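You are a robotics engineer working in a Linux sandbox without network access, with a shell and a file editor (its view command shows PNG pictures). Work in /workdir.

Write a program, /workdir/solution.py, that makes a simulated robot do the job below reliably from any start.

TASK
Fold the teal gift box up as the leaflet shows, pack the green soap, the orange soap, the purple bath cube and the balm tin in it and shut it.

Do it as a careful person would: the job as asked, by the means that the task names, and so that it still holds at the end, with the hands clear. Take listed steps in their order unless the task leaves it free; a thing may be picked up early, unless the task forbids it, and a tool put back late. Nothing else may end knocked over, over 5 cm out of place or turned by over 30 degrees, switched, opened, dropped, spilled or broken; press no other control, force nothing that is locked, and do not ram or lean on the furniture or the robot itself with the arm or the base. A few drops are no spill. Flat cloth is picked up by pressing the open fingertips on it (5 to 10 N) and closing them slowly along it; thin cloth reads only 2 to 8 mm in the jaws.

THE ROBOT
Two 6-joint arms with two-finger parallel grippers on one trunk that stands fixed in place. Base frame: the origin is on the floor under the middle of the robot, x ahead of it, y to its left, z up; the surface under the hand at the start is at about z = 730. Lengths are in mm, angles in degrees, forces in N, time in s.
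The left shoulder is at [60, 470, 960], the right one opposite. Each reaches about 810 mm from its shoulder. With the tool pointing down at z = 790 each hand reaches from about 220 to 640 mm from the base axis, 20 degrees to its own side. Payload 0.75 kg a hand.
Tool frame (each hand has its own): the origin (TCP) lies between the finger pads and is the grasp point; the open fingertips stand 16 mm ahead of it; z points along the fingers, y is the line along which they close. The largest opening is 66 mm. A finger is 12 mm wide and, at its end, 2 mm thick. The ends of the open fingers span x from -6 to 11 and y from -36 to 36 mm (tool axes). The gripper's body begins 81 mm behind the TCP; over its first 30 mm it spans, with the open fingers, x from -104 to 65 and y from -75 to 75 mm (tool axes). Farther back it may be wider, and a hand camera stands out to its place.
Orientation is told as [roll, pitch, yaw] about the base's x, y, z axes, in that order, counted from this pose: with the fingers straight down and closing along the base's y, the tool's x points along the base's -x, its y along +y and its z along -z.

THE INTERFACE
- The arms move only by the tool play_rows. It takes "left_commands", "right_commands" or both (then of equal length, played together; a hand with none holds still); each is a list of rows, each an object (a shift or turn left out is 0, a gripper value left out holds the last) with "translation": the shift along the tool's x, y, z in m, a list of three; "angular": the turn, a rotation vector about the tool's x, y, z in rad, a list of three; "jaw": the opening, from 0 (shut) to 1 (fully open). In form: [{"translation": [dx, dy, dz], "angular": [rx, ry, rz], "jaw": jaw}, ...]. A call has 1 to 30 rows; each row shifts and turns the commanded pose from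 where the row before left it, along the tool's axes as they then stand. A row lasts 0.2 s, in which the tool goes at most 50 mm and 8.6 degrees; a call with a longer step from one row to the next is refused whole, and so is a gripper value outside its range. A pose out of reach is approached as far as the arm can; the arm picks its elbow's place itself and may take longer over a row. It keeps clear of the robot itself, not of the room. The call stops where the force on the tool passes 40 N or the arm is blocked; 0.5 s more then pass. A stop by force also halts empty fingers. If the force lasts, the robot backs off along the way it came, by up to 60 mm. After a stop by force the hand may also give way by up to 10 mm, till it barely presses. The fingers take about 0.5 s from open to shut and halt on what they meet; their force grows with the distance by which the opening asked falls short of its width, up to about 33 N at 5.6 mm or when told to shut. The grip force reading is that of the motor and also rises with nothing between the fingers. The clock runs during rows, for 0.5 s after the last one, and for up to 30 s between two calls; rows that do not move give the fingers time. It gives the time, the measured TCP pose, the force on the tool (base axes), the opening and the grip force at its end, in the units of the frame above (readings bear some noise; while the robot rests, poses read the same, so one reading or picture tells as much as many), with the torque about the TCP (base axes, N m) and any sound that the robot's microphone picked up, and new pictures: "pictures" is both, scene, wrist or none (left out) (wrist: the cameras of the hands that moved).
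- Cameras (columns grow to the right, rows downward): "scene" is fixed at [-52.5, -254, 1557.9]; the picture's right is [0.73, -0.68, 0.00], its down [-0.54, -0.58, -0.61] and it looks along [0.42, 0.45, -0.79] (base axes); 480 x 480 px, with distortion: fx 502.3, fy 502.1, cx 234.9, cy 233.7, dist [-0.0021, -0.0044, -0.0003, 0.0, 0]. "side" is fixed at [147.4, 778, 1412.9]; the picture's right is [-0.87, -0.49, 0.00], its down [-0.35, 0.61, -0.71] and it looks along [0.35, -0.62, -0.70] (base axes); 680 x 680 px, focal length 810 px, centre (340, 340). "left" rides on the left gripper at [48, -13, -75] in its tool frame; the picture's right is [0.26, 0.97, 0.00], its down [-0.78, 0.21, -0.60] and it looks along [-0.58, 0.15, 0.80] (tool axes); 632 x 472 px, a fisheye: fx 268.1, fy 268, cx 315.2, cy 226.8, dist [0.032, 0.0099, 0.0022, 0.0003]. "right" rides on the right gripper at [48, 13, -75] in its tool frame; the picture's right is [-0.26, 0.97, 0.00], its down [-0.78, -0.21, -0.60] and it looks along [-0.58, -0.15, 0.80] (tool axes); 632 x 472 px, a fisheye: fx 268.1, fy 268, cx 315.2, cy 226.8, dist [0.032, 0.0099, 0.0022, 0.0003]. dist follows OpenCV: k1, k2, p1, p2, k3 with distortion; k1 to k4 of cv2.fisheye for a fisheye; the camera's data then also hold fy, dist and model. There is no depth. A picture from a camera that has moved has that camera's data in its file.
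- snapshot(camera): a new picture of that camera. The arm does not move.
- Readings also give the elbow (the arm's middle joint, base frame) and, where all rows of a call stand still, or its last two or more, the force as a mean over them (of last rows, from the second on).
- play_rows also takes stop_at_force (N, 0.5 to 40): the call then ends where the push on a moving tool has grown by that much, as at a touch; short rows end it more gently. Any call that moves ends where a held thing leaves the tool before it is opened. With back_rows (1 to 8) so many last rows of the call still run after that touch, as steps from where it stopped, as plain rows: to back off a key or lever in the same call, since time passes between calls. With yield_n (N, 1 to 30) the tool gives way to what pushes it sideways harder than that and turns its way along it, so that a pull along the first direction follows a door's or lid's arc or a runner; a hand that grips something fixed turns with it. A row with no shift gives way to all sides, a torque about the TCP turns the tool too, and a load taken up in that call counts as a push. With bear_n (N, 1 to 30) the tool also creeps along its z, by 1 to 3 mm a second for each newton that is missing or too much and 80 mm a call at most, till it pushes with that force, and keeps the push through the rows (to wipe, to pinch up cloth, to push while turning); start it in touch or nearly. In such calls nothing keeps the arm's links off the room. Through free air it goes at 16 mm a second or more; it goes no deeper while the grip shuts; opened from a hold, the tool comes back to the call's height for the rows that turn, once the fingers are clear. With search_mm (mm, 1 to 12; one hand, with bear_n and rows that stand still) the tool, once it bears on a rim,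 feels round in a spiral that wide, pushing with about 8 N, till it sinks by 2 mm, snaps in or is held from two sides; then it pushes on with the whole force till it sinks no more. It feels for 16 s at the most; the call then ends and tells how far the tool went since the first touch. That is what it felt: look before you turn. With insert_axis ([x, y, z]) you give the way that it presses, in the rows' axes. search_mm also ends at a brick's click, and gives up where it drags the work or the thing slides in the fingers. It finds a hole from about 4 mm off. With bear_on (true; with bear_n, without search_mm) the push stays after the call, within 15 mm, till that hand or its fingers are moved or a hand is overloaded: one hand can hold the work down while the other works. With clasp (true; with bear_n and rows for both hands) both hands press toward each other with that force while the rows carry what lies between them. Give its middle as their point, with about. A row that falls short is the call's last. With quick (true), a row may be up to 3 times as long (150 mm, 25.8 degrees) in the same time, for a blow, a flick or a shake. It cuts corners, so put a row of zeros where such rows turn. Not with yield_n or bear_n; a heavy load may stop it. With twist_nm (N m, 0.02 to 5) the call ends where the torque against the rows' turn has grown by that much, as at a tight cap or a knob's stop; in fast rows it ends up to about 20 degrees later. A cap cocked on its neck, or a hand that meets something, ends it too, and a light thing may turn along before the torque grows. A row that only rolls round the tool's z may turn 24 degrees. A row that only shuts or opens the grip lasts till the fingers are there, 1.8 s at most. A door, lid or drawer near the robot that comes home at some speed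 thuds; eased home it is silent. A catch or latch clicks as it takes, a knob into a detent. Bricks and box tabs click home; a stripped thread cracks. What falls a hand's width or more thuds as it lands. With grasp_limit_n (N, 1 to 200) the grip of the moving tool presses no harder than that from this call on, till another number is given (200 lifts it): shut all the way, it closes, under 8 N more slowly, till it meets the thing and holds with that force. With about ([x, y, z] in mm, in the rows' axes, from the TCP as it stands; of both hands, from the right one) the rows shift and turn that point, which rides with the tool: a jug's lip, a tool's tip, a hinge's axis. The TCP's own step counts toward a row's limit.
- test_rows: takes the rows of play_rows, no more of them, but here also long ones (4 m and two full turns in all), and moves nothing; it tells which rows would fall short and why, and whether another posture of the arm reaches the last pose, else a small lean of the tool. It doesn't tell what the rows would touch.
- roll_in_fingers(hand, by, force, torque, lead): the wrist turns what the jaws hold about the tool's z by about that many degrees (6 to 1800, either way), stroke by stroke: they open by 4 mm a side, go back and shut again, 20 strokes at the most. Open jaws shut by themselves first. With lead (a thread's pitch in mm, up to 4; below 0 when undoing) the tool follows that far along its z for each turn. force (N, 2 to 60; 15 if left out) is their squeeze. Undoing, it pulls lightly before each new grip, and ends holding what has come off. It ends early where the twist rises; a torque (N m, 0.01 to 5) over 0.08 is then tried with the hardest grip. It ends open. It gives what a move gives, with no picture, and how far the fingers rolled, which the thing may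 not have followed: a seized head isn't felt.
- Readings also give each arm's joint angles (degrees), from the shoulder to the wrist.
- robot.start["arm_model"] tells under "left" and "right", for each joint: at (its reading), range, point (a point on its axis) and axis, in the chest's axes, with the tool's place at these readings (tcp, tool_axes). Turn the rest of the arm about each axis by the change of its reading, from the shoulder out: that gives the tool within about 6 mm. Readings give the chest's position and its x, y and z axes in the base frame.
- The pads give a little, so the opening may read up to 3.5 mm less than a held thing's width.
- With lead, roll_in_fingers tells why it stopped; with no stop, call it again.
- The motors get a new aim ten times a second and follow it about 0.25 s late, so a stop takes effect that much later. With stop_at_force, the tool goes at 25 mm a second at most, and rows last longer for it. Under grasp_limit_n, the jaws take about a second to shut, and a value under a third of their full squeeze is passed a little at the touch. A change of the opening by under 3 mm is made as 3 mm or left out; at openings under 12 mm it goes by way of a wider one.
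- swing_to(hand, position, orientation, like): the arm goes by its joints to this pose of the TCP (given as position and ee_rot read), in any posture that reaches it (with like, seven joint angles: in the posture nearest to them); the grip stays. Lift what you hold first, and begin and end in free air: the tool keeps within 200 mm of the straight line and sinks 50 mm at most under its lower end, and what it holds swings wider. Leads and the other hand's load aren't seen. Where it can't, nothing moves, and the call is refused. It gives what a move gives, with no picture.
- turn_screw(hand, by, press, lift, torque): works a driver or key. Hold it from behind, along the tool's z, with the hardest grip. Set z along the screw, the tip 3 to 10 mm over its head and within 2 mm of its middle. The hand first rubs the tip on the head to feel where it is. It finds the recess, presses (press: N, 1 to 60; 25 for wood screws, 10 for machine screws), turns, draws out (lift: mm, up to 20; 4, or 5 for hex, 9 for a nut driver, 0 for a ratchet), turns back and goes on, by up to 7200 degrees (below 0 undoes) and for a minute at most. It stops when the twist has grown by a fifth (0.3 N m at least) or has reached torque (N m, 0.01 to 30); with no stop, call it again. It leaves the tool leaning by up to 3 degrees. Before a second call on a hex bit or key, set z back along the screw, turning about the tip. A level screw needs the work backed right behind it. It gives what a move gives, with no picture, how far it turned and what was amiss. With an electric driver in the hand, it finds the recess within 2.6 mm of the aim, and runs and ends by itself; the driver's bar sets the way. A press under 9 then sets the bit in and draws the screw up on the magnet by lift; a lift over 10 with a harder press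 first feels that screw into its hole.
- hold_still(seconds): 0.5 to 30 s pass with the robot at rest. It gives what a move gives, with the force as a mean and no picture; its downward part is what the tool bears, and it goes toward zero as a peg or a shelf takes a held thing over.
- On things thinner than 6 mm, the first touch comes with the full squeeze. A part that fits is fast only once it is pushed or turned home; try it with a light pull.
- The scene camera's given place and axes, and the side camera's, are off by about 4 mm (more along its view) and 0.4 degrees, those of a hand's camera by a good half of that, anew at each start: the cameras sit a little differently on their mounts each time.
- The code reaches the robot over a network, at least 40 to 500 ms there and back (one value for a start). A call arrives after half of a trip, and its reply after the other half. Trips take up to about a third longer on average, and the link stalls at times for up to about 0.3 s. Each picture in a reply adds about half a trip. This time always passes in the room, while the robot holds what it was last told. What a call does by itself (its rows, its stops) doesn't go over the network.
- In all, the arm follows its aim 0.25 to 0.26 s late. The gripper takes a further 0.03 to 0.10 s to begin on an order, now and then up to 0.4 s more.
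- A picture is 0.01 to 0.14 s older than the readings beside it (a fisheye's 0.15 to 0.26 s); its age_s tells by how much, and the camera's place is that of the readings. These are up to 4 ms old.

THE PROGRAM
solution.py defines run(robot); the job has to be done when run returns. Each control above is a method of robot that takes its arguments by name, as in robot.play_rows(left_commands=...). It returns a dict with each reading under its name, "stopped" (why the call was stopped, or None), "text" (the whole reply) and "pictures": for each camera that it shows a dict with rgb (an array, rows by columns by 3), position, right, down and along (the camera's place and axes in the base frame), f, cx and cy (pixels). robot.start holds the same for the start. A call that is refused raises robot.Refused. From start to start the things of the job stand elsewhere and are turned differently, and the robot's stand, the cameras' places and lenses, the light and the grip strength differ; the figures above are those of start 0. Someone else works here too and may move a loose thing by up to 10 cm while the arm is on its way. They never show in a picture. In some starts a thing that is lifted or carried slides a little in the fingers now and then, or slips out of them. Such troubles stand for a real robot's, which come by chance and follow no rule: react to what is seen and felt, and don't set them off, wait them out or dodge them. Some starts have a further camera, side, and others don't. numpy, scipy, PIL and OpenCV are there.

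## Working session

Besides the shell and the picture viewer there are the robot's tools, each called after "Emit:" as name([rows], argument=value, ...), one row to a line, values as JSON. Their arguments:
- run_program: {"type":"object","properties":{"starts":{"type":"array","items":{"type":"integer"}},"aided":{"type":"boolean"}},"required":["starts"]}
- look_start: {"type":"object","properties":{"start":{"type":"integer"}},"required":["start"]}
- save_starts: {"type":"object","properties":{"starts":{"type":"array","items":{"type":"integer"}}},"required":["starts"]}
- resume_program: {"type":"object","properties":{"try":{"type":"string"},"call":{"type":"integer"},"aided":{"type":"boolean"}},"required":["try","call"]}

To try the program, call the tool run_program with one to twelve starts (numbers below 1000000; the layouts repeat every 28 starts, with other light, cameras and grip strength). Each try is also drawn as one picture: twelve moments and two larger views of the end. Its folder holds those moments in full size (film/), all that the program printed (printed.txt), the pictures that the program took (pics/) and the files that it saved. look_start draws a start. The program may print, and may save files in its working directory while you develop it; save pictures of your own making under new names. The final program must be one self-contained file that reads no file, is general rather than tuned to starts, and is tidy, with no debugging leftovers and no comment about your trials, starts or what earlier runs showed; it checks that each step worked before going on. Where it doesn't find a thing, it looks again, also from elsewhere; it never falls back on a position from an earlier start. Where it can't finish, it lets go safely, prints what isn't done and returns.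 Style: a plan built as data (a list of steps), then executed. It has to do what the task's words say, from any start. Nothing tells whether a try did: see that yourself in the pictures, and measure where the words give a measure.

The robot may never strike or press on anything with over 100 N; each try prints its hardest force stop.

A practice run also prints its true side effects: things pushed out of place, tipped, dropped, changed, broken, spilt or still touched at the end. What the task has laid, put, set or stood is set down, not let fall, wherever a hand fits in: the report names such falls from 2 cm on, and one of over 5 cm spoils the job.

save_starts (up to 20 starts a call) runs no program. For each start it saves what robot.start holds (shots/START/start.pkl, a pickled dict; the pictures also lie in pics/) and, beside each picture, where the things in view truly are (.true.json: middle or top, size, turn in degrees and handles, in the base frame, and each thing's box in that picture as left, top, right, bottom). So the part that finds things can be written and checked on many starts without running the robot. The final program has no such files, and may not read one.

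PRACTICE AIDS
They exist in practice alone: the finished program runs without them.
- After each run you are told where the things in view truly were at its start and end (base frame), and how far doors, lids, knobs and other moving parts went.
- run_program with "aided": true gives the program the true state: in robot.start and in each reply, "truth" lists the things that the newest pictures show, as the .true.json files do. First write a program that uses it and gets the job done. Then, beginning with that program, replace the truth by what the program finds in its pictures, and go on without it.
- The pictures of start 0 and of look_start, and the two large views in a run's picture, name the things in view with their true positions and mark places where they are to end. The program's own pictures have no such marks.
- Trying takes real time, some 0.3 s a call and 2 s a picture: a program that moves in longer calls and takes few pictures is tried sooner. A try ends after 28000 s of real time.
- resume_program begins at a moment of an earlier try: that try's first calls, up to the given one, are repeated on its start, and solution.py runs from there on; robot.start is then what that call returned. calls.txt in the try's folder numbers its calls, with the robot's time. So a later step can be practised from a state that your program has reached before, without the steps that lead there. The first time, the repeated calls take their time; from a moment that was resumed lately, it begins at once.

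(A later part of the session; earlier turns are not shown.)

```bash
cd /workdir; cat src/e_motion.py; cat src/d_world.py
```

```text
OPEN = 66.0
FRICTION = vec(0.15, 0.52, 0.33, 0.13, 0.23, 0.16)  # Degrees by which each unloaded joint trails its command.
STIFFNESS = vec(2.4, 4.6, 4.0, 0.7, 1.1, 0.3)  # N m per degree

# Points of the gripper's rail and of its camera parts; below PLATFORM_TOP they keep beyond PLATFORM_EDGE.
BULK = np.array([(x, y, -h) for spans in (((-36, 28), (-77, 77), (92, 128)), ((-124, -36), (-25, 25), (110, 160)),
                                          ((20, 63), (-29, 29), (82, 112)))
                 for x, y, h in product(*(np.linspace(a, b, (b - a) // 12 + 2) for a, b in spans))])
PLATFORM_EDGE, PLATFORM_TOP = 186.0, 842.0
PARKED = {LEFT: tool(330, 430, 930), RIGHT: tool(310, -290, 930)}
OTHER = {LEFT: RIGHT, RIGHT: LEFT}


def hand_points(width):
    """Points of the gripper and along its fingers' edges, without their tips."""
    return np.vstack([BULK, [(x, sign * (width / 2 + y), -h) for h in range(14, 68, 3) for sign in (1, -1)
                             for x in (-4.8 - 0.35 * h, 4.8 + 0.21 * h) for y in (0, 2.7 + 0.4 * h)]])


class Failed(Exception):
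    """A step could not be done."""


class Arm:
    """One arm's readings and the command that it was last given."""

    def __init__(self, name, start):
        self.name = name
        self.chain = Chain(start["arm_model"][name], vec(*start["chest position"]))
        self.read(start)
        self.forget(0.75)
        self.sight = Picture(start["pictures"][name])
        self.mount = self.given_mount = inverse(self.reading) @ self.sight.pose
        self.mount_matches = 30

    def read(self, reply):
        def value(key):
            return np.array(reply[f"{self.name}_{key}"], float)

        tool = shift(*value("position"))
        tool[:3, :3] = Rotation.from_euler("xyz", value("ee_rot"), degrees=True).as_matrix()
        self.reading = tool @ DOWN @ TIP
        self.q = self.chain.solve(self.reading, value("joint angles")[JOINTS])[0]
        self.width, self.grip, self.force = float(value("width")), float(value("grip_force")), value("contact_force")

    def sag(self, q):
        """Degrees by which each joint has to be led against the weight that it bears."""
        tip, points, axes = self.chain.forward(q)
        wrist, hand = (np.cross(axes, point - points)[:, 2] / 1000 for point in (points[4], tip[:3, 3]))
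        return wrist * (0, 2.68, 1.2, 0, 0, 0) + hand * (0, 0, 0, 1.84, 0.53, 0)

    def relax(self):
        self.aim, self.way = self.q.copy(), np.zeros(6)
        self.push, self.finger, self.jaw = np.zeros(3), 0.0, None

    def forget(self, sagged=0.25):
        """After a stop the robot goes on from about where the arm is."""
        self.relax()
        self.command, self.lessons = self.chain.forward(self.q + sagged * self.sag(self.q))[0], 0

    def row(self, q, jaw, push, finger):
        """The row that brings the joints to q, leading each by its friction and by its share of the push."""
        self.way = np.clip(self.way + (q - self.aim) / 0.08, -1, 1)
        self.aim, self.finger = q, finger
        self.push = self.push + (push - self.push) * min(1.0, 9.0 / (norm(push - self.push) + 1e-9))
        tip, points, axes = self.chain.forward(q)
        torque = np.cross(axes, apply(tip, Y * finger) - points) @ self.push / 1000
        way, sag = self.way.copy(), self.sag(q)
        way[1] = max(way[1], min(0.0, -1 - self.push[2] / 5))
        lead = sag + way * (FRICTION - (0, 0.46 * sag[1], 0, 0, 0, 0)) + torque / STIFFNESS
        wanted = self.chain.forward(q + lead)[0] @ inverse(TIP)
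        last = self.command @ inverse(TIP)
        move, spin = difference(last, wanted)
        share = min(1.0, 49.0 / (norm(move) + 1e-9), 8.5 / (norm(spin) + 1e-9))
        self.command = displaced(last, share * move, share * spin) @ TIP
        row = {"translation": list(share * move @ last[:3, :3] / 1000),
               "angular": list(np.radians(share * spin @ last[:3, :3]))}
        if jaw is not None and jaw != self.jaw:
            row["jaw"], self.jaw = float(np.clip(jaw / OPEN, 0, 1)), jaw
        return row

    def learn(self):
        """Refines what the robot's command is taken to be, from where the arm has come to rest in free air."""
        move, spin = difference(self.chain.forward(self.aim)[0], self.reading)
        self.lessons += 1
        gain = 0.8 / self.lessons
        self.command = displaced(self.command, max(gain, 0.35) * move.clip(-8 * gain - 2, 8 * gain + 2),
                                 max(0.7 * gain, 0.15) * spin.clip(-1, 1))


class Rig:
    """The robot with what is known about the room."""

    def __init__(self, robot):
        self.robot = robot
        self.arms = {hand: Arm(hand, robot.start) for hand in HANDS}
        self.world = World({hand: arm.chain for hand, arm in self.arms.items()})
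        self.fixed_cameras = [name for name in robot.start["pictures"] if name not in HANDS]
        self.clearance, self.share, self.clicks, self.troubled, self.covered = None, 0.0, 0, False, False
        self.packed, self.places, self.handed_over, self.looked_over = set(), {}, None, False
        self.stances = Counter()
        for hand, arm in self.arms.items():
            self.check_mount(hand, arm.sight)
            arm.sight.hide_fingers(arm.mount, OPEN)

    def check_mount(self, hand, picture):
        arm = self.arms[hand]
        if arm.width > OPEN - 1 and arm.mount_matches < 44:
            mount, matches = fit_mount(picture, arm.given_mount, arm.width)
            if matches > arm.mount_matches:
                arm.mount, arm.mount_matches = mount, matches

    def tip(self, hand):
        return self.world.tip(hand, self.arms[hand].q)

    def goal(self, hand):
        return self.world.tip(hand, self.arms[hand].aim)

    def call(self, control, **arguments):
        reply = getattr(self.robot, control)(**arguments)
        self.clicks += str(reply.get("heard")).count("click")
        if control != "snapshot":
            for hand, arm in self.arms.items():
                before = arm.q
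                arm.read(reply)
                self.world.arm_moved(hand, norm(arm.q - before))
        return reply

    def play(self, hand, postures, jaw=None, hold=0, push=(0, 0, 0), finger=0.0, **options):
        """Runs through joint postures; tells whether the run came to its end.

        The push is a force that the tips are to exert, at the place finger along their closing line.
        The jaws' opening and the push are given for all postures or for each.
        A run that is stopped while it pushes on purpose, or because card left the jaws, is taken up again.
        """
        arm, pushes = self.arms[hand], np.broadcast_to(push, (len(postures), 3))
        rows = list(zip(postures, jaw if np.ndim(jaw) else [jaw] * len(postures), pushes))
        rows += rows[-1:] * hold
        stops, share = 0, 1.0
        while rows:
            commands = [arm.row(q, opening, share * force, finger) for q, opening, force in rows[:30]]
            reply = self.call("play_rows", **{hand + "_commands": commands}, **options)
            if any("out of reach" in key for key in reply):
                arm.forget()
                return False
            if not reply["stopped"]:
                rows = rows[30:]
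                continue
            stops += 1
            emptied = "left the tool" in reply["stopped"]
            self.recover(hand)
            if stops > 3 or not (emptied or pushes.any()):
                return False
            row = re.search(r"row (\d+)", reply["stopped"])
            rows = rows[max(0, min(int(row[1]), len(rows)) - 2) if row else 0:]
            share *= 1.0 if emptied else 0.6
        return True

    def recover(self, hand):
        """A stop ends all commands, so a hand that was holding the work down takes that up again."""
        for name, arm in self.arms.items():
            aim, push, finger = arm.aim, arm.push, arm.finger
            arm.forget()
            if name != hand and push.any():
                self.call("play_rows", **{name + "_commands": [arm.row(aim, None, push, finger) for _ in range(3)]})

    def release(self, hand, opening):
        """Opens the jaws where they stand, and makes sure of it."""
        for _ in range(3):
            self.stay(hand, jaw=opening, hold=1, grasp_limit_n=200)
            if self.arms[hand].width > opening - 4:
                return
            self.arms[hand].jaw = None
        raise Failed(f"the {hand} jaws don't open")

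    def reach(self, hand, poses, q=None):
        """Joint postures along poses, as far as the arm can take them."""
        found = []
        for pose in poses:
            q, miss = self.world.joints(hand, pose, q)
            bulk = apply(pose, BULK)
            cramped = ((bulk[:, 0] < PLATFORM_EDGE) & (bulk[:, 2] < PLATFORM_TOP)).any()
            if miss > 0.5 or cramped or self.arms[hand].chain.margin(q) < 1.2:
                break
            found.append(q)
        return found

    def postures(self, hand, poses, q=None):
        found = self.reach(hand, poses, q)
        if len(found) < len(poses):
            raise Failed(f"a pose is out of the {hand} arm's reach")
        return found

    def effort(self, hand, poses, spare=0.0):
        """How awkward it is to go to the first of these poses and through the rest; infinite if it can't be done."""
        arm, found = self.arms[hand], self.reach(hand, poses)
        if len(found) < len(poses) or min(map(arm.chain.margin, found)) < spare:
            return np.inf
        tight = max(0.0, 9 - min(map(arm.chain.margin, found)))
        return np.abs(np.diff(found, axis=0)).sum() + 0.1 * np.abs(found[0] - arm.aim).sum() + 15 * tight

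    def easiest(self, hand, options, poses):
        """Of options, each with its own cost, the one whose poses suit the arm best."""
        efforts = {option: cost + self.effort(hand, poses(option)) for option, cost in options.items()}
        if not np.isfinite(min(efforts.values())):
            raise Failed(f"the work is out of the {hand} arm's reach")
        return min(efforts, key=efforts.get)

    def follow(self, hand, poses, **options):
        """Runs through poses; fails if the arm is stopped on its way."""
        if not self.play(hand, self.postures(hand, poses, self.arms[hand].aim), **options):
            raise Failed(f"the {hand} arm was stopped")

    def move(self, hand, pose, step=30.0, swing=6.0, **options):
        self.follow(hand, line(self.goal(hand), pose, step, swing), **options)

    def check_place(self, hand, within=9.0):
        if norm((self.tip(hand) - self.goal(hand))[:3, 3]) > within:
            self.arms[hand].lessons = 0
            raise Failed(f"the {hand} hand is held off its place")

    def stay(self, hand, hold=2, **options):
        self.play(hand, [self.arms[hand].aim], hold=hold, **options)

    def wait(self, seconds):
        self.call("hold_still", seconds=seconds)

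    def sweep(self, hand, start, end):
        """Joint postures straight from one to another, spaced to fit the rows' limits."""
        chain = self.arms[hand].chain
        count = int(np.abs(end - start).max() / 8) + 1
        while True:
            postures = [start + (end - start) * k / count for k in range(count + 1)]
            poses = [chain.forward(q)[0] for q in postures]
            if all(norm(move) < 42 and norm(spin) < 8 for move, spin in map(difference, poses, poses[1:])):
                return postures[1:]
            count += 1 + count // 10

    def lifted(self, hand, q, level):
        """The posture q, with the fingertips raised to a level if they are below it."""
        pose = self.world.tip(hand, q)
        return (self.reach(hand, [shift(z=level - pose[2, 3]) @ pose], q) or [q])[0] if pose[2, 3] < level else q

    def cross(self, hand, pose, height, jaw):
        """Goes up to a height over the table, across to a place above the pose and down to it."""
        arm, here = self.arms[hand], self.goal(hand)
        rise, fall = (line(end, shift(z=max(0, TABLE + height - end[2, 3])) @ end) for end in (here, pose))
        rise = self.reach(hand, rise, arm.aim) or [arm.aim]
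        last = self.postures(hand, [pose])
        fall = last + self.reach(hand, fall, last[0])
        level = min(self.world.tip(hand, q)[2, 3] for q in (rise[-1], fall[-1]))
        postures = rise + [self.lifted(hand, q, level) for q in self.sweep(hand, rise[-1], fall[-1])] + fall[::-1]
        if not self.play(hand, postures, jaw=[None] * len(rise) + [jaw] * (len(postures) - len(rise)), hold=1):
            raise Failed(f"the {hand} arm was stopped on its way")
        arm.learn()

    def park(self, hand):
        if norm(self.goal(hand)[:3, 3] - PARKED[hand][:3, 3]) > 30:
            self.cross(hand, PARKED[hand], max(130, self.world.height() + 50) if hand == LEFT else 130, OPEN)

    def travel(self, hand, pose, height=100.0, jaw=None):
        """Crosses over to a pose; the other hand gets out of the way first, unless it is holding the work."""
        if not self.arms[OTHER[hand]].push.any():
            self.park(OTHER[hand])
        self.cross(hand, pose, height, jaw)

    def withdraw(self, hand, back=0.0, height=120.0):
        """Eases off, draws the fingers back along themselves and lifts them, as far as the arm can."""
        here = self.goal(hand)
        out = shift(z=3) @ here @ shift(z=-back)
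        poses = line(here, shift(z=3) @ here, 1.5) + line(shift(z=3) @ here, out, 15)
        poses += line(out, shift(z=max(0, TABLE + height - out[2, 3])) @ out)
        self.play(hand, self.reach(hand, poses, self.arms[hand].aim))

    def picture(self, hand):
        """A picture from the hand once it has come to rest; the picture's place renews the readings."""
        arm = self.arms[hand]
        time.sleep(0.3)
        picture = Picture(self.call("snapshot", camera=hand)["pictures"][hand])
        arm.reading = picture.pose @ inverse(arm.given_mount)
        arm.q = arm.chain.solve(arm.reading, arm.q)[0]
        self.check_mount(hand, picture)
        picture.hide_fingers(arm.mount, arm.width)
        return picture

    def fixed_views(self):
        pictures = [Picture(self.call("snapshot", camera=name)["pictures"][name]) for name in self.fixed_cameras]
        return [(picture, picture.pose) for picture in pictures]

    def view(self, hand):
        """A picture from the hand, with the camera's true pose."""
        picture = self.picture(hand)
        return picture, self.tip(hand) @ self.arms[hand].mount

    def look(self, hand, earlier=None):
        """Measures the box from where the hand is; gives the view, or None if the box isn't found in it."""
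        arm, picture = self.arms[hand], self.picture(hand)
        self.share = self.world.observe(hand, arm.q, arm.mount, picture, earlier)
        return (picture, self.tip(hand) @ arm.mount) if self.share >= FOUND else None

    def settle(self, hand, target, within=2.5, look=False):
        """Brings the tips through free air to target(), which is worked out anew after a look."""
        arm = self.arms[hand]
        for attempt in range(3):
            self.move(hand, target(), step=10, hold=2)
            if look and attempt == 0:
                self.look(hand)
            self.check_place(hand)
            arm.learn()
            if norm((self.tip(hand) - target())[:3, 3]) < within:
                return
BOX, ANGLES = slice(0, 3), slice(3, 17)
ARM = {"left": slice(17, 34), "right": slice(34, 51)}
FOUND, SURE = 0.6, 0.86  # Shares of the box's edges that a picture has to confirm: at the least, and to need no second one.
ARM_SPREAD = vec(0.8, 0.8, 1, 3, 3, 3, 2, 2, 2, 0.2, 0.2, 0.8, 0.8, 0.8, 0.25, 0.25, 0.25)


def screws(axes, points):
    """Velocity fields of turns by one degree."""
    return np.radians(np.hstack([axes, np.cross(points, axes)]))


SLIDES = np.hstack([np.zeros((3, 3)), np.eye(3)])


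def lying(x, y, yaw):
    return shift(x, y, TABLE + CARD / 2) @ turn(Z, yaw)


class World:
    """A Kalman filter over the box's place, its creases and the errors of the arms' readings.

    An arm's error consists of six joint offsets, a shift and a tilt of its foot, and a passing rest.
    """

    def __init__(self, chains):
        self.chains = chains
        self.looks, self.locked = dict.fromkeys(HANDS, 0), set()
        self.x = np.zeros(51)
        self.cov = np.diag(np.r_[15, 15, 3, np.full(14, 0.2), ARM_SPREAD, ARM_SPREAD] ** 2)

    def box(self):
        return lying(*self.x[BOX])

    def put(self, pose, mm, degrees):
        """Takes it that the box has been moved to about this pose."""
        self.x[BOX] = *pose[:2, 3], np.degrees(np.arctan2(pose[1, 0], pose[0, 0]))
        self.loosen(mm, degrees)

    def panels(self):
        return placed_panels(self.box(), self.x[ANGLES])

    def angle(self, panel):
        return self.x[2 + INDEX[panel]]

    def spread(self, panel):
        return np.sqrt(np.diag(self.cov))[2 + INDEX[panel]]

    def unsure(self):
        return [panel for panel in NAMES[1:] if self.spread(panel) > 5]

    def height(self):
        return edge_points(self.panels())[:, 2].max() - TABLE

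    def crease(self, panel):
        return self.panels()[PARENT[INDEX[panel]]] @ CREASE[INDEX[panel]]

    def gap(self, points):
        """How near points come to the card."""
        poses = self.panels()
        local = (points - poses[:, None, :3, 3]) @ poses[:, :3, :3]
        outside = (local[..., :2] @ BOUNDS[:, :, :2].transpose(0, 2, 1) + BOUNDS[:, None, :, 2]).max(2)
        return np.hypot(outside.clip(0), local[..., 2]).min()

    def expect(self, panel, angle, spread):
        if panel not in self.locked:
            i = 2 + INDEX[panel]
            self.cov[i, :] = self.cov[:, i] = 0
            self.x[i], self.cov[i, i] = angle, spread ** 2

    def lock(self, *panels):
        """Takes it that panels stand square for good."""
        for panel in panels:
            self.expect(panel, 90, 0.1)
        self.locked.update(panels)

    def attempt(self, panel, angle, spread):
        """Expects a panel at an angle, without ruling out that it stays as it is."""
        self.expect(panel, angle, max(spread, abs(angle - self.angle(panel)) / 2.5))

    def doubt(self, degrees, *panels):
        for panel in set(panels) - self.locked:
            self.cov[2 + INDEX[panel], 2 + INDEX[panel]] += degrees ** 2

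    def loosen(self, mm, degrees):
        self.cov[BOX, BOX] += np.diag([mm, mm, degrees]) ** 2

    def arm_moved(self, hand, degrees):
        keep = np.exp(-degrees / 40)
        rest = slice(ARM[hand].start + 11, ARM[hand].stop)
        self.x[rest] *= keep
        self.cov[rest, :] *= keep
        self.cov[:, rest] *= keep
        self.cov[rest, rest] += np.diag(ARM_SPREAD[11:] ** 2) * (1 - keep ** 2)

    def foot(self, hand):
        error = self.x[ARM[hand]]
        return shift(*error[6:9]) @ turn((*error[9:11], 0), about=self.chains[hand].shoulder)

    def tip(self, hand, q):
        """Where the fingertips truly are at these joint readings."""
        error = self.x[ARM[hand]]
        return displaced(self.foot(hand) @ self.chains[hand].forward(q + error[:6])[0], error[11:14], error[14:])

    def joints(self, hand, pose, q=None):
        error = self.x[ARM[hand]]
        plain = inverse(self.foot(hand)) @ displaced(pose, -error[11:14], -error[14:])
        q, miss = self.chains[hand].solve(plain, None if q is None else q + error[:6])
        return q - error[:6], miss

    def misses(self, hand, q, mount, picture, k, target, normal):
        """How far edge points lie from their targets in the picture, and how that changes with the state."""
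        camera, poses = self.tip(hand, q) @ mount, self.panels()
        points = self.edges(camera)[0][k]
        miss, *moved = (((picture.pixels(apply(inverse(camera), points + 0.05 * way)) - target) * normal).sum(1)
                        for way in (0 * X, X, Y, Z))
        gradient = (np.array(moved) - miss).T / 0.05
        creases = np.array([poses[PARENT[i]] @ CREASE[i] for i in range(1, len(NAMES))])
        tip, joints, axes = self.chains[hand].forward(q)
        wrench = np.hstack([np.cross(points, gradient), gradient])
        slopes = np.zeros((len(points), len(self.x)))
        slopes[:, BOX] = wrench @ np.vstack([SLIDES[:2], screws(Z, poses[0, :3, 3])]).T
        slopes[:, ANGLES] = wrench @ screws(creases[:, :3, 0], creases[:, :3, 3]).T * CARRIED[EDGE_OWNERS[k]]
        slopes[:, ARM[hand]] = -wrench @ np.vstack([screws(axes, joints), SLIDES, screws(np.eye(3)[:2], joints[1]),
                                                    SLIDES, screws(np.eye(3), tip[:3, 3])]).T
        return miss, slopes

    def edges(self, camera):
        """Outline points on the faces turned to the camera, with their directions and outward normals."""
        poses = self.panels()
        points, axes = edge_points(poses), poses[EDGE_OWNERS, :3, :3]
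        outward, face = np.einsum("nij,nj->ni", axes, EDGE_NORMALS), axes[:, :, 2]
        points += face * (CARD / 2 * np.sign(((camera[:3, 3] - points) * face).sum(1)))[:, None]
        return points, np.cross(face, outward), outward

    def outline(self, picture, camera):
        """The edge points in view: their numbers, pixels and normals, and whether no card lies behind them."""
        points, along, outward = self.edges(camera)
        poses, axes, eye = self.panels(), camera[:3, :3], camera[:3, 3]
        local = (points - eye) @ axes
        k = np.flatnonzero(picture.shows(local))
        pixels, normal = across(picture, local[k], along[k] @ axes, outward[k] @ axes)
        inside, on, near, far = (cast(poses, eye, picture.rays(pixels + off * normal) @ axes.T) for off in (-3, 0, 3, 6))
        distance, behind = norm(local[k]), np.minimum(near, far).min(0)
        faced = inside.argmin(0) == EDGE_OWNERS[k]
        keep = (on.min(0) > distance - 4) & np.isfinite(inside.min(0)) & (np.isinf(behind) | faced & (behind > distance + 8))
        return k[keep], pixels[keep], normal[keep], np.isinf(behind[keep])

    def match(self, picture, camera, span):
        """Edge points that the picture shows within span pixels, their places there, and the points that it should show."""
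        k, pixels, normal, free = self.outline(picture, camera)
        if not len(k):
            return k, pixels, normal, k
        offsets = np.arange(-span - 3, span + 3.01, 0.5)
        track = pixels[:, None] + offsets[:, None] * normal[:, None]
        card, cyan = sample(picture.card, track), sample(picture.cyan, track)
        i = np.arange(6, len(offsets) - 6)
        fall = (cyan[:, i - 2] - cyan[:, i + 2]) / (np.maximum(cyan[:, i - 2], cyan[:, i + 2]).clip(0) + 15)
        inside, outside = card[:, i - 6] + card[:, i - 4], card[:, i + 6] + card[:, i + 4]
        strength = np.where(free[:, None], fall * (outside < -0.8), np.abs(fall) * (np.abs(outside) > 0.3) * (span < 9))
        score = np.where((inside > 0.8) & (strength > 0.16), np.abs(cyan[:, i - 1] - cyan[:, i + 1]), 0)
        score = score * np.exp(-0.5 * (offsets[i] / (span + 1)) ** 2)
        best, found = score.argmax(1) + 6, score.max(1) > 1
        target = pixels + normal * (offsets[best] + 0.5 * step_place(cyan, best, 3))[:, None]
        hidden = (card[:, np.abs(offsets) <= 3] == 0).any(1)
        return k[found], target[found], normal[found], k[found | free & ~hidden]

    def search_place(self, picture, camera, spread):
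        """Moves the box to where the outline of its well-known panels fits the picture best."""
        k, _, normal, free = self.outline(picture, camera)
        known = ~(CARRIED & (np.sqrt(np.diag(self.cov))[ANGLES] > 5)).any(1)[EDGE_OWNERS[k]] & free
        if known.sum() < 20:
            return
        stride = 1 + known.sum() // 150
        points, normal = self.edges(camera)[0][k[known]][::stride], normal[known][::stride]
        grid = np.stack(np.meshgrid(*[np.linspace(-2.8, 2.8, count) for count in (19, 19, 11)]), -1).reshape(-1, 3)
        moves = grid * spread
        reach = 3 + 0.35 * spread[0] * picture.focus[0] / np.median(norm(points - camera[:3, 3]))
        arms = (points[:, :2] - self.x[:2]) @ (1, 1j)
        flat = arms * np.exp(1j * np.radians(moves[:, 2:])) + ((moves[:, :2] + self.x[:2]) @ (1, 1j))[:, None]
        pixels = picture.pixels(apply(inverse(camera), np.stack(np.broadcast_arrays(flat.real, flat.imag, points[:, 2]), -1)))
        blurred = cv2.GaussianBlur(picture.card, (0, 0), reach / 2)
        score = (sample(blurred, pixels - reach * normal) - sample(blurred, pixels + reach * normal)).mean(1)
        self.x[BOX] += moves[(score - 0.012 * norm(grid) ** 2).argmax()]

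    def search_angle(self, picture, camera, panel):
        """Turns a panel to the angle at which its edges and its area fit the picture best."""
        i, mean, spread = 2 + INDEX[panel], self.angle(panel), self.spread(panel)
        angles = np.arange(np.clip(mean - 3 * spread, -12, 120), np.clip(mean + 3 * spread, 3, 135), 3.0)
        pixels = np.stack(np.meshgrid(*[np.arange(4, size, 7) for size in picture.card.shape[::-1]]), -1).reshape(-1, 2)
        card, rays = picture.card[pixels[:, 1], pixels[:, 0]], picture.rays(pixels) @ camera[:3, :3].T
        moved = CARRIED[:, INDEX[panel] - 1]
        bare = (card != 0) & np.isinf(cast(self.panels(), camera[:3, 3], rays, ~moved)).all(0)
        scores = []
        for angle in angles:
            self.x[i] = angle
            k, _, _, due = self.match(picture, camera, 3)
            covered = np.isfinite(cast(self.panels(), camera[:3, 3], rays[bare], moved)).any(0)
            scores.append(2 * len(k) - len(due) + 0.25 * card[bare][covered].sum() - 2 * ((angle - mean) / spread) ** 2)
        self.x[i] = angles[np.argmax(scores)]

    def refine(self, hand, q, mount, picture, prior, spans):
        """Fits the whole state to the picture's edges; gives its covariance, the points that fit and those that should."""
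        knowledge = np.linalg.inv(self.cov)
        for span in spans:
            k, target, normal, due = self.match(picture, self.tip(hand, q) @ mount, span)
            if len(k) < 12:
                return self.cov, k[:0], due
            for _ in range(2):
                miss, slopes = self.misses(hand, q, mount, picture, k, target, normal)
                weight = 0.2 / (max(0.7, span / 4) ** 2 + miss ** 2)
                total = knowledge + slopes.T @ (slopes * weight[:, None])
                self.x = self.x - np.linalg.solve(total, slopes.T @ (weight * miss) + knowledge @ (self.x - prior))
        return np.linalg.inv(total), k[np.abs(miss) < 1.5], due

    def fit(self, hand, q, mount, picture):
        """Fits the state to a hand camera's picture, if the box is found in it.

        Gives the share of the box's edges that fit, and the panels that aren't where they were taken to be.
        """
        prior, camera = self.x.copy(), self.tip(hand, q) @ mount
        rough = self.looks[hand] < 3
        spread = np.sqrt(np.diag(self.cov)[BOX] + rough * vec(12, 12, 3) ** 2)
        if spread[:2].max() > 2.5:
            self.search_place(picture, camera, np.maximum(spread, (spread[:2].max(), spread[:2].max(), 1)))
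        unsure = self.unsure()
        for panel in unsure + unsure[:-1]:
            self.search_angle(picture, camera, panel)
        spans = (30, 20, 12, 6, 3, 3) if rough or spread[0] > 14 else (12, 7, 4, 3, 3)
        cov, fitting, due = self.refine(hand, q, mount, picture, prior, spans)
        share = len(fitting) / max(len(due), 30)
        if share < FOUND:
            self.x = prior
            return share, []
        self.cov = cov
        fitting, due = (np.bincount(EDGE_OWNERS[k], minlength=len(NAMES)) for k in (fitting, due))
        return share, [name for name, a, b in list(zip(NAMES, fitting, due))[1:] if b >= 15 and a < 0.12 * b]

    def belief(self):
        return self.x.copy(), self.cov.copy()

    def observe(self, hand, q, mount, picture, earlier=None):
        """Takes in a picture and gives the share that fits; goes back to an earlier belief if that suits it better."""
        share, astray = self.fit(hand, q, mount, picture)
        if earlier and share < SURE:
            kept, (self.x, self.cov) = self.belief(), (part.copy() for part in earlier)
            rival = self.fit(hand, q, mount, picture)
            if rival[0] > max(share + 0.05, FOUND):
                share, astray = rival
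            else:
                self.x, self.cov = kept
        self.looks[hand] += share >= FOUND
        if hand == LEFT:
            self.doubt(30, *astray)
        return share

    def foresee(self, hand, q, mount, picture):
        """How many edge points a picture like this one would show from a posture, and the spreads that it would leave."""
        k, pixels, normal, free = self.outline(picture, self.tip(hand, q) @ mount)
        if free.sum() < 12:
            return 0, np.sqrt(np.diag(self.cov))
        clear = free & (sample(picture.card, pixels[None])[0] != 0)
        slopes = self.misses(hand, q, mount, picture, k[clear], pixels[clear], normal[clear])[1]
        return clear.sum(), np.sqrt(np.diag(np.linalg.inv(np.linalg.inv(self.cov) + 0.05 * slopes.T @ slopes)))
```

```bash
cd /workdir; python3 dev/tr.py 068_66 | cut -c1-260 | sed -n 1,200p | tail -75
```

```text
71 ## left side | ls=22 @413 239 -1
86 ## three ears | ls=85 @412 238 -1
132 look l turn_ear>approach>approach 0.65 rs=81/83 rbe=80/87~3 lbe=88 @345 215 1 err[-7.8 -0.6 1.1] MISS
146 ## the last ear | rfe=90/86~3 rbe=84/87 @347 217 2
169 ## front | lfe=87 @345 216 3
184 ## front | iw=14 @346 223 2
200 ## front | iw=21 @346 234 1
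236 ## front | rs=87 rfe=86 fw=24 @341 203 -1
252 ## front | fw=16 iw=79 @337 206 -1
279 look l press_tabs>approach>approach 0.81 ls=89 fw=89/90 wt=56/54 iw=125 @335 150 -0 err[-1.3 -1.7 0.6] TILT2
292 ## right lid wing | @337 150 -0
322 ## right lid wing | rlw=21 @422 173 2
336 ## right lid wing | rlw=85 @419 174 1
349 ## left lid wing | rlw=93 @417 173 2
365 ## left lid wing | llw=21~3 @421 170 0
380 ## lid flap | llw=88/86 @423 172 1
395 ## lid flap | flap=22~3 @420 173 0
409 ## raise the back wall | flap=61 @423 171 1
447 ## balm tin | bw=40 @341 104 -0
457 R take:1977 10 [30 -372 24][1 -11 -122] e[4 2 21] F[-2 -1 6] w50.4 !! r10 force on the tool passed its limit at 40
457 FAILED Failed('the right arm was stopped') ['pack:2023', 'take:1977', 'move:851', 'follow:848']
462 ## balm tin | @342 101 -0
482 ## balm tin | @339 100 -0
497 ## purple bath cube | @342 99 -1
517 ## orange soap | @343 99 -0
536 ## green soap | @341 99 -0
555 ## look the packing over | @343 99 -0
558 ## shut the lid | @342 99 -0
586 FAILED Failed('the left hand is held off its place') ['shut_lid:1816', 'tuck_flap:1795', 'through:1787', 'check_place:856']
594 look l regain>inspect 0.26 LOST bw=52/44~15 lid=40/18~18 flap=50/80~18 @338 184 0 err[-15.6 21.7 17. ]
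598 ## shut the lid | bw=43 lid=18 flap=80 @354 159 -17
623 ## shut the lid | rlw=89 @350 154 -17
663 look l shut_lid>inspect 0.08 LOST bw=88/44 lid=85/14~7 flap=88~3 llw=86/81 @339 186 -0 err[4.4 87.6 16.8]
665 look l shut_lid>inspect 0.12 LOST bw=88/44 lid=85/14~11 flap=88~9 llw=86/81 @339 186 -0 err[4.4 87.6 16.8]
667 look l shut_lid>inspect 0.47 LOST bw=88/44 lid=85/14~13 flap=88~12 llw=86/81 @339 186 -0 err[4.4 87.6 16.8]
669 look l shut_lid>inspect 0.40 LOST bw=88/44 lid=85/14~16 flap=88~14 llw=86/81 @339 186 -0 err[4.4 87.6 16.8]
669 FAILED Failed("the box isn't found") ['shut_lid:1827', 'inspect']
672 look l regain>inspect 0.30 LOST bw=88/44 lid=85/14~17 flap=88~16 llw=86/81 @339 186 -0 err[4.4 87.6 16.8]
674 look l regain>inspect 0.20 LOST bw=88/44 lid=85/14~19 flap=88~18 llw=86/81 @339 186 -0 err[4.4 87.6 16.8]
676 look l regain>inspect 0.63 bw=88/44 lid=23/14~3 flap=105/88~17 llw=86/81 @368 214 -16 err[32.9 115.8 0.5] MISS
678 look l regain>inspect 0.87 bw=88/44 lid=75/14~3 flap=88~20 llw=86/81 @290 168 -16 err[-45. 69.7 0.6] MISS
680 look l regain>inspect 0.00 LOST bw=88/44 lid=75/14~3 flap=88~20 llw=86/81 @290 168 -16 err[-45. 69.7 0.6]
682 look l regain>inspect 0.04 LOST bw=88/44 lid=75/14~3 flap=88~20 llw=86/81 @290 168 -16 err[-45. 69.7 0.6]
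682 ## shut the lid | bw=88/44 lid=75/14~3 flap=88~20 llw=86/81 @290 168 -16
690 look l shut_lid>inspect 0.41 LOST bw=52/43~10 lid=48/15~10 flap=42/88~12 llw=86/81 @290 168 -16 err[-41. 100.7 -3.4]
692 look l shut_lid>inspect 0.18 LOST bw=52/43~13 lid=48/15~13 flap=42/88~14 llw=86/81 @290 168 -16 err[-41. 100.7 -3.4]
694 look l shut_lid>inspect 0.34 LOST bw=52/43~15 lid=48/15~15 flap=42/88~16 llw=86/81 @290 168 -16 err[-41. 100.7 -3.4]
696 look l shut_lid>inspect 0.63 bw=35/43 lid=24/15~3 flap=45/88 llw=86/81 @343 63 -13 err[11.8 -3.9 0.3] MISS
698 look l shut_lid>inspect 0.39 LOST bw=35/43 lid=24/15~3 flap=45/88 llw=86/81 @343 63 -13 err[11.8 -3.9 0.3]
700 look l shut_lid>inspect 0.88 bw=42/43 lid=17/15 flap=58/88~3 llw=86/81 @331 65 -13 err[0.4 -2. 0.1] MISS
700 ## shut the lid | flap=58/88~3 llw=86/81 @331 65 -13
702 look l pinch>approach>approach 0.71 flap=59/88 @331 65 -13 err[-0.2 -1.6 0.3] MISS
711 look l tuck_flap>make_room>inspect 0.74 flap=59/88~30 llw=86/81 @336 183 0 err[-3.9 -0.6 0. ] MISS
713 look l tuck_flap>make_room>inspect 0.87 flap=78/88 llw=86/81 @337 184 -0 err[-3.2 0.3 -0. ] MISS
716 look r hold>approach>approach 0.74 flap=80/88 @338 183 0 err[-2. -1.2 0. ] MISS
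728 FAILED Failed('the left hand is held off its place') ['shut_lid:1816', 'tuck_flap:1795', 'through:1787', 'check_place:856']
736 look l regain>inspect 0.73 flap=88 llw=86/80~30 @358 160 -16 err[3.7 -1.7 0.9] MISS
738 ## shut the lid | llw=80 @356 159 -16
767 look l shut_lid>swing_lid>inspect 0.92 rbe=88 flap=108/86 @347 152 -16 err[-0.6 -0.2 0.8] MISS
767 ## shut the lid | flap=108/86 @347 152 -16
778 look l tuck_flap>make_room>inspect 0.80 flap=108/86 @344 185 -0 err[2. -1.7 0.8] MISS
780 look l tuck_flap>make_room>inspect 0.88 flap=108/86 @344 186 -0 err[1.8 -0.8 0.8] MISS
783 look r hold>approach>approach 0.76 flap=108/86 @342 185 -1 err[-0.3 -2. 0.5] MISS
805 look l shut_lid>inspect 0.14 LOST bw=88/44 lid=85/13~7 flap=88~3 @342 185 -1 err[2.7 89. 15.5]
807 look l shut_lid>inspect 0.42 LOST bw=88/44 lid=85/13~11 flap=88~9 @342 185 -1 err[2.7 89. 15.5]
809 look l shut_lid>inspect 0.40 LOST bw=88/44 lid=85/13~13 flap=88~12 @342 185 -1 err[2.7 89. 15.5]
811 look l shut_lid>inspect 0.47 LOST bw=88/44 lid=85/13~16 flap=88~14 @342 185 -1 err[2.7 89. 15.5]
811 FAILED Failed("the box isn't found") ['shut_lid:1827', 'inspect']
814 look l regain>inspect 0.31 LOST bw=88/44 lid=85/13~17 flap=88~16 @342 185 -1 err[2.7 89. 15.5]
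816 look l regain>inspect 0.21 LOST bw=88/44 lid=85/13~19 flap=88~18 @342 185 -1 err[2.7 89. 15.5]
818 look l regain>inspect 0.64 bw=88/44 lid=23/13~3 flap=105/88~17 @369 213 -15 err[30.3 116.8 0.7] MISS
820 look l regain>inspect 0.87 bw=88/44 lid=73/13~4 flap=88~20 @293 168 -15 err[-45.7 72. 0.7] MISS
822 look l regain>inspect 0.00 LOST bw=88/44 lid=73/13~4 flap=88~20 @293 168 -15 err[-45.7 72. 0.7]
824 look l regain>inspect 0.08 LOST bw=88/44 lid=73/13~4 flap=88~20 @293 168 -15 err[-45.7 72. 0.7]
824 ## end bw=88/44 lid=73/13~4 flap=88~20 @293 168 -15
```

```bash
cd /workdir; cat dev/tail.py; cat dev/tr.py; cat dev/build.py; ls runs/068_start66 | head -20
```

```text
# ---- development harness ----
import pickle, sys, os, traceback
import types
sys.modules['built'] = types.ModuleType('built')
Picture.__getstate__ = lambda s: {k: (v.astype(np.float16) if k in ('card', 'bright') else v) for k, v in s.__dict__.items() if k not in ('rgb', 'cyan')}
Picture.__setstate__ = lambda s, d: s.__dict__.update({k: (v.astype(np.float32) if k in ('card', 'bright') else v) for k, v in d.items()})
for _c in (Arm, Chain, World, Picture): _c.__module__ = 'built'; setattr(sys.modules['built'], _c.__name__, _c)
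np.set_printoptions(precision=1, suppress=True, linewidth=250)
SHORT = {n: ''.join(w[0] for w in n.split()) for n in NAMES}; SHORT.update({'lid': 'lid', 'lid flap': 'flap'})
PLUMBING = {'cross', 'call', 'play', 'follow', 'move', 'stay', 'picture', 'view', 'look', 'note', 'where', '<lambda>', '<listcomp>', 'carry_out', 'execute', 'run', '<module>', 'wrapped', 'dev_carry_out'}


FILMED = FILM.split(',') if isinstance(FILM, str) else []


def where():
    f, out = sys._getframe(), []
    while f and f.f_code.co_name != 'run':
        if f.f_code.co_name not in PLUMBING: out.append((f.f_code.co_name, f.f_lineno))
        f = f.f_back
    return '>'.join(n for n, _ in out[::-1][-3:]) + (f':{out[0][1]}' if out else '')


def rel(g, T):
    M = inverse(g.world.box()) @ T
    return f"{M[:3,3].round(0).astype(int)}{Rotation.from_matrix(M[:3,:3]@DOWN[:3,:3].T).as_euler('xyz',degrees=True).round(0).astype(int)}"


class Dev(Rig):
    looked_over = False

    def __init__(s, robot, state=None):
        s.trace = open('trace.txt', 'w', buffering=1); s.seen = []; s.robot = robot
        if state:
            s.__dict__.update(pickle.load(open(state, 'rb'))); s.note('resumed', state); return
        s.calls = 0; s.true = {}; s.fresh = {}; s.time = 0; s.step = 0; s.offset = None
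        Rig.__init__(s, robot); s.take(robot.start)

    def note(s, *a): print(s.calls, f't{s.time:.0f}', *a, file=s.trace)

    def take(s, l):
        s.fresh = {}
        for t in l.get('truth') or []:
            if t['name'] == 'teal gift box': s.fresh['box'] = (t['centre'], t['yaw'], t['tilt'])
            elif 'now' in t: s.fresh[t['name'][14:]] = t['now']
            elif 'centre' in t and 'yaw' in t: s.fresh[t['name']] = (t['centre'], t['yaw'], t['tilt'])
        s.true.update(s.fresh)

    def believed(s):
        w = s.world
        return ' '.join(f"{SHORT[n]}={w.angle(n):.0f}" + (f"/{s.fresh[n]:.0f}" if n in s.fresh and abs(s.fresh[n] - w.angle(n)) > 1.5 else '') + (f"~{w.spread(n):.0f}" if w.spread(n) > 2.5 else '')
                        for n in NAMES[1:] if (abs(w.angle(n)) > 2 or abs(s.fresh.get(n, 0)) > 2) and not (n in w.locked and abs(s.fresh.get(n, 90) - 90) < 8)) + " @%.0f %.0f %.0f" % (*w.x[:2], wrap(w.x[2]))

    def call(s, control, **k):
        l = Rig.call(s, control, **k); s.calls += 1; s.time = l.get('time', s.time) or s.time
        if l.get('pictures'): s.take(l); s.shot = list(l['pictures'].values())[0]
        odd = {k: v for k, v in l.items() if 'reach' in k or 'short' in k or 'sound' in k or 'heard' in k}
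        for h, a in s.arms.items():
            if h + '_commands' in k:
                R = s.world.box()[:3, :3]
                s.note(h[0].upper(), where(), len(k[h + '_commands']), rel(s, s.tip(h)), f"e{((s.tip(h)-s.goal(h))[:3,3]@R).round(0).astype(int)} F{(a.force@R).round(0).astype(int)} w{a.width}",
                       *(['!!', str(l['stopped'])[:110], odd] if l.get('stopped') or odd else []))
        if FILM and (control == 'hold_still' and 'shut_lid' in where() or control == 'play_rows' and where().split(':')[0].split('>')[-1] in FILMED):
            s.call('snapshot', camera=s.fixed_cameras[-1])
            s.note('   film', where(), ' '.join(f'{SHORT[n]}={s.fresh[n]:.0f}' for n in NAMES[1:] if abs(s.fresh.get(n, 0)) > 2 and abs(s.fresh[n] - 89) > 3), s.fresh.get('box'))
        return l

    def picture(s, hand):
        p = Rig.picture(s, hand); a = s.arms[hand]
        s.seen.append(dict(call=s.calls, hand=hand, q=a.q.copy(), mount=a.mount, data={k: v for k, v in s.shot.items() if k != 'rgb'}, x=s.world.x.copy(), cov=s.world.cov.copy(),
                           looks=dict(s.world.looks), true=dict(s.true), fresh=dict(s.fresh), width=a.width, where=where()))
        return p

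    def look(s, hand, earlier=None):
        arm, w = s.arms[hand], s.world; picture = s.picture(hand); before = w.x[:3].copy()
        s.share = share = w.observe(hand, arm.q, arm.mount, picture, earlier); s.seen[-1].update(post=w.x.copy(), share=share); text = ''
        if 'box' in s.fresh:
            c, yaw, tilt = s.fresh['box']; d = w.x[:3] - (c[0], c[1], yaw); d[2] = wrap(d[2]); text = f' err{d}' + (f' TILT{tilt}' if tilt > 1 else '')
            wrong = [n for n in NAMES[1:] if n in s.fresh and n not in FRONT[1:] and abs(s.fresh[n] - w.angle(n)) > 6 + 2 * w.spread(n)]
            if share >= FOUND and (wrong or s.offset is not None and norm((d - s.offset) * (1, 1, 2)) > 7): text += ' MISS'
            if share >= FOUND: s.offset = d if s.offset is None else .7 * s.offset + .3 * d
        s.note('   look', hand[0], where(), f'{share:.2f}', 'LOST' if share < FOUND else '', s.believed(), f'moved{w.x[:3]-before}' + text)
        return (picture, s.tip(hand) @ arm.mount) if share >= FOUND else None

    def save(s):
        pickle.dump({k: v for k, v in s.__dict__.items() if k not in ('robot', 'seen', 'trace', 'shot')}, open(f'state_{s.calls}.pkl', 'wb'))

    def dump(s): pickle.dump((s.world.chains, s.seen), open('seen.pkl', 'wb'))


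plain_approach = approach


def approach(rig, *a, **k):
    rig.approaches = getattr(rig, 'approaches', 0) + 1
    if JOLT:
        rng = np.random.default_rng(int(abs(rig.robot.start['left_position'][0]) * 10))
        if rig.approaches == rng.integers(*JOLT):
            way = rng.uniform(0, 360); move = vec(95 * cos(way), 95 * sin(way), rng.uniform(-15, 15))
            rig.world.x[BOX] += move; rig.offset = None; rig.note('## JOLT', move)
    return plain_approach(rig, *a, **k)


def run(robot):
    g = Dev(robot, STATE if robot.start.get('time', 0) > 1 else None); plan = build_plan()

    def wrap_stroke(number, name, stroke):
        def wrapped(rig, *a):
            rig.step = number; rig.save(); rig.dump(); rig.note('##', name, '|', rig.believed())
            if rig.time > LIMIT: raise SystemExit
            try: stroke(rig, *a)
            except (Failed, robot.Refused) as e: rig.note('FAILED', repr(e), [f.name + ':' + str(f.lineno) for f in traceback.extract_tb(e.__traceback__)][1:]); raise
        return wrapped
    try: execute(g, [(name, wrap_stroke(i, name, stroke), *rest) for i, (name, stroke, *rest) in enumerate(plan)][g.step:UNTIL])
    except SystemExit: print('time limit')
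    except Exception: print(traceback.format_exc()[-900:])
    finally: g.note('## end', g.believed()); g.step = UNTIL or g.step; g.save(); g.dump()
"""tr.py RUN_START [first last] : whole lines in a range, else a digest"""
import sys,glob,re,warnings; warnings.simplefilter("ignore")
def lines(key):
    r,s=key.split('_'); return open(glob.glob(f'/workdir/runs/{r}*_start{s}/trace.txt')[0]).read().splitlines()
def squeeze(l,last):
    out=[]
    for w in l.split():
        m=re.match(r'([a-z]+)=(-?\d+)(?:/(-?\d+))?(?:~(\d+))?$',w)
        if m:
            k=m[1]; v=int(m[2]); t=int(m[3]) if m[3] else v; sp=int(m[4] or 0)
            if abs(v-last.get(k,0))<4 and abs(v-t)<5 and sp<5: continue
            last[k]=v
        out.append(w)
    l=' '.join(out); l=re.sub(r'stopped in row (\d+) \(\w+ hand\): the (held thing left|force on the tool passed its limit at \d+).*',r'r\1 \2',l)
    l=re.sub(r'\[ +','[',l); l=re.sub(r'(stand_up|fold_front|lift_a_side|pack|turn_ears)>(?=\w)','',l); l=l.replace('approach>travel','app').replace('>travel','>tr')
    return re.sub(r'(settle|tr|app|release|withdraw|inspect|approach|grip_card):\d+',r'\1',l)
if __name__=='__main__':
    last={}; rng=list(map(int,sys.argv[2:4]))
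    for l in lines(sys.argv[1]):
        n=int(l.split()[0])
        if rng:
            if '##' in l or 'look' in l or rng[0]<=n<=rng[1]: s=squeeze(l,last)
            if rng[0]<=n<=rng[1]: print(re.sub(r' t\d+','',s,count=1))
        elif re.search('##|FAILED|LOST|MISS|TILT|force on',l):
            s=squeeze(l,last); s=re.sub(r'## (roll the front wall over and lock it|stand up the|turn in|pack the)',lambda m:'## front' if 'roll' in m[0] else '##',s); print(re.sub(r' moved\[.*?\]','',re.sub(r' t\d+','',s,count=1)))
"""build.py [final] [state=RUN:CALL] [until=N] [limit=S] [film=0]"""
import sys, glob
def source(): return '\n\n'.join(open(f).read() for f in sorted(glob.glob('/workdir/src/[a-z]_*.py')))
def build(args):
    o = dict(a.split('=') for a in args if '=' in a); text = source()
    if 'final' not in args:
        state = None
        if 'state' in o:
            run, call = o['state'].split(':'); state = glob.glob(f'/workdir/runs/{run}*/state_{call}.pkl')[0]
        text += f"\n\nJOLT = {o.get('jolt')}\n"
        text += f"\n\nSTATE, UNTIL, LIMIT, FILM = {state!r}, {o.get('until')}, {o.get('limit', 2600)}, {o.get('film', '').strip('0')!r}\n" + open('/workdir/dev/tail.py').read().replace('pickle.load(', 'Loader(').replace("'rb')));", "'rb')).load());") + '''

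class Loader(pickle.Unpickler):
    def find_class(s, module, name): return globals()[name] if name in ('Arm', 'Chain', 'World', 'Picture') else super().find_class(module, name)
'''
    return text
if __name__ == '__main__': open('/workdir/solution.py', 'w').write(build(sys.argv[1:]))
calls.txt
film
film.png
pics
printed.txt
seen.pkl
solution.py
state_0.pkl
state_10.pkl
state_146.pkl
state_169.pkl
state_184.pkl
state_200.pkl
state_236.pkl
state_252.pkl
state_27.pkl
state_292.pkl
state_322.pkl
state_336.pkl
state_349.pkl
```

```bash
cd /workdir; python3 dev/tr.py 068_66 558 598 | cut -c1-220; echo; python3 dev/tr.py 068_62 | grep -n "shut the lid"; 
```

```text
558 look l look_over:2042 0.88 @342 99 -0 moved[-0.7 0.8 -0.1] err[2. -1.6 0.5]
558 ## shut the lid | @342 99 -0
559 L approach>app 20 [91 0 78][0 0 90] e[0 0 0] F[2 -2 4] w24.1
560 look l pinch>approach>approach 0.77 @340 100 -0 moved[-2. 0.2 0.1] err[-0. -1.4 0.6]
561 L make_room>carry>pinch:1170 1 [92 1 77][0 0 90] e[1 1 -2] F[12 -11 -2] w24.1
562 L carry>pinch>settle 7 [91 0 32][0 0 90] e[0 0 -1] F[1 1 3] w24.1
563 L make_room>carry>pinch:1183 2 [91 0 32][0 0 90] e[0 0 -1] F[-7 7 3] w0.8
564 L carry>pinch>grip_card 1 [91 0 32][0 0 90] e[0 0 -1] F[-5 7 3] w0.8
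565 L tuck_flap>make_room>carry:1265 8 [91 85 32][0 0 91] e[-1 1 -2] F[10 -8 -7] w0.8
566 L make_room>carry>release 2 [92 -1 33][0 0 90] e[0 0 -1] F[9 -8 -4] w25.8
567 L make_room>carry>withdraw 8 [92 0 178][0 0 90] e[0 0 -1] F[2 -1 -6] w25.8
568 L make_room>inspect>tr 5 [81 -12 189][0 0 90] e[1 0 0] F[11 -9 1] w65.8
569 look l tuck_flap>make_room>inspect 0.73 @336 184 -0 moved[-4.5 0.4 -0.1] err[-4.3 -1.1 -0.1]
570 L make_room>inspect>tr 16 [-33 -60 189][0 0 0] e[-1 0 0] F[8 -9 0] w65.8
571 look l tuck_flap>make_room>inspect 0.79 @338 184 0 moved[2.5 0.3 0.2] err[-1.8 -0.7 0.2]
572 L app>park:895 13 [-7 246 199][0 -1 0] e[-1 0 1] F[9 -3 1] w65.8
573 R approach>app 29 [-29 -51 94][0 -68 90] e[-1 0 -2] F[-5 -9 4] w65.5
574 look r hold>approach>approach 0.92 @338 184 0 moved[0.2 -0.6 -0.1] err[-1.6 -1.3 0. ]
575 R tuck_flap>hold_front>hold:1137 1 [-29 -49 95][1 -68 89] e[-1 1 -2] F[-6 -8 5] w65.5
576 R hold_front>hold>settle 6 [-30 -52 61][1 -68 90] e[-2 -1 -1] F[-5 -8 5] w65.5
577 R tuck_flap>hold_front>hold:1139 3 [-28 -49 59][0 -68 90] e[0 2 5] F[-5 -8 11] w65.7
578 R tuck_flap>hold_front>hold:1140 3 [-28 -49 59][0 -68 90] e[0 2 4] F[-1 -2 18] w65.7
579 L tuck_flap>push_lid>tr 16 [40 237 75][-50 0 0] e[0 1 -1] F[1 1 4] w0.0
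580 L shut_lid>tuck_flap>push_lid:1769 5 [40 193 87][-50 0 0] e[0 1 -1] F[9 4 -7] w0.0
581 L shut_lid>tuck_flap>push_lid:1773 9 [40 103 142][-50 0 0] e[0 0 0] F[1 2 -6] w0.0
582 L shut_lid>tuck_flap>push_lid:1773 8 [41 36 137][-48 0 0] e[1 0 1] F[-8 5 4] w0.0
583 L shut_lid>tuck_flap>push_lid:1773 8 [48 1 121][-45 -1 1] e[8 2 15] F[-10 16 22] w0.0
584 L shut_lid>tuck_flap>push_lid:1776 7 [42 -23 127][-44 0 1] e[2 1 -2] F[1 2 -7] w65.7
585 L shut_lid>tuck_flap>through:1786 22 [43 -5 100][-15 -1 0] e[3 -3 10] F[3 -3 2] w55.3
586 L shut_lid>tuck_flap>through:1786 8 [46 -9 73][8 -1 0] e[6 5 11] F[-8 14 18] w54.3
586 FAILED Failed('the left hand is held off its place') ['shut_lid:1816', 'tuck_flap:1795', 'through:1787', 'check_place:856']
587 L regain>let_go:2088 3 [45 -9 69][8 0 0] e[-1 0 -4] F[2 -4 -2] w65.9
588 L regain>let_go>withdraw 6 [45 -12 159][8 -1 0] e[-1 0 0] F[1 0 -5] w65.9
589 R regain>let_go:2088 3 [-27 -50 57][5 -68 85] e[0 0 0] F[-1 0 -1] w65.7
590 R regain>let_go>withdraw 7 [-25 -74 157][3 -67 86] e[2 -1 -2] F[3 5 -5] w65.5
591 L regain>park:895 15 [-8 246 200][0 0 0] e[1 -1 0] F[0 -1 5] w65.9
592 R regain>park:895 28 [-28 -474 203][0 0 0] e[1 0 3] F[8 6 -1] w65.5
593 L regain>inspect>tr 8 [-34 100 223][0 0 0] e[-2 0 0] F[-6 5 -4] w65.9
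594 look l regain>inspect 0.26 LOST bw=52/44~15 lid=40/18~18 flap=50/80~18 @338 184 0 moved[0. 0. 0.] err[-15.6 21.7 17. ]
595 L regain>inspect>tr 18 [-1 52 253][0 0 -90] e[-1 0 0] F[-7 6 -2] w65.9
596 look l regain>inspect 0.84 bw=43/44 lid=19 flap=78/80 @354 159 -17 moved[15.9 -24.5 -17. ] err[0.3 -2.8 0.1]
597 L regain>inspect>tr 8 [94 135 234][0 0 -73] e[-1 1 -1] F[-12 3 -4] w65.9
598 look l regain>inspect 0.79 @354 159 -17 moved[0.2 0.2 -0. ] err[0.5 -2.5 0. ]
598 ## shut the lid | @354 159 -17

37:648 ## shut the lid | @338 109 -0
```

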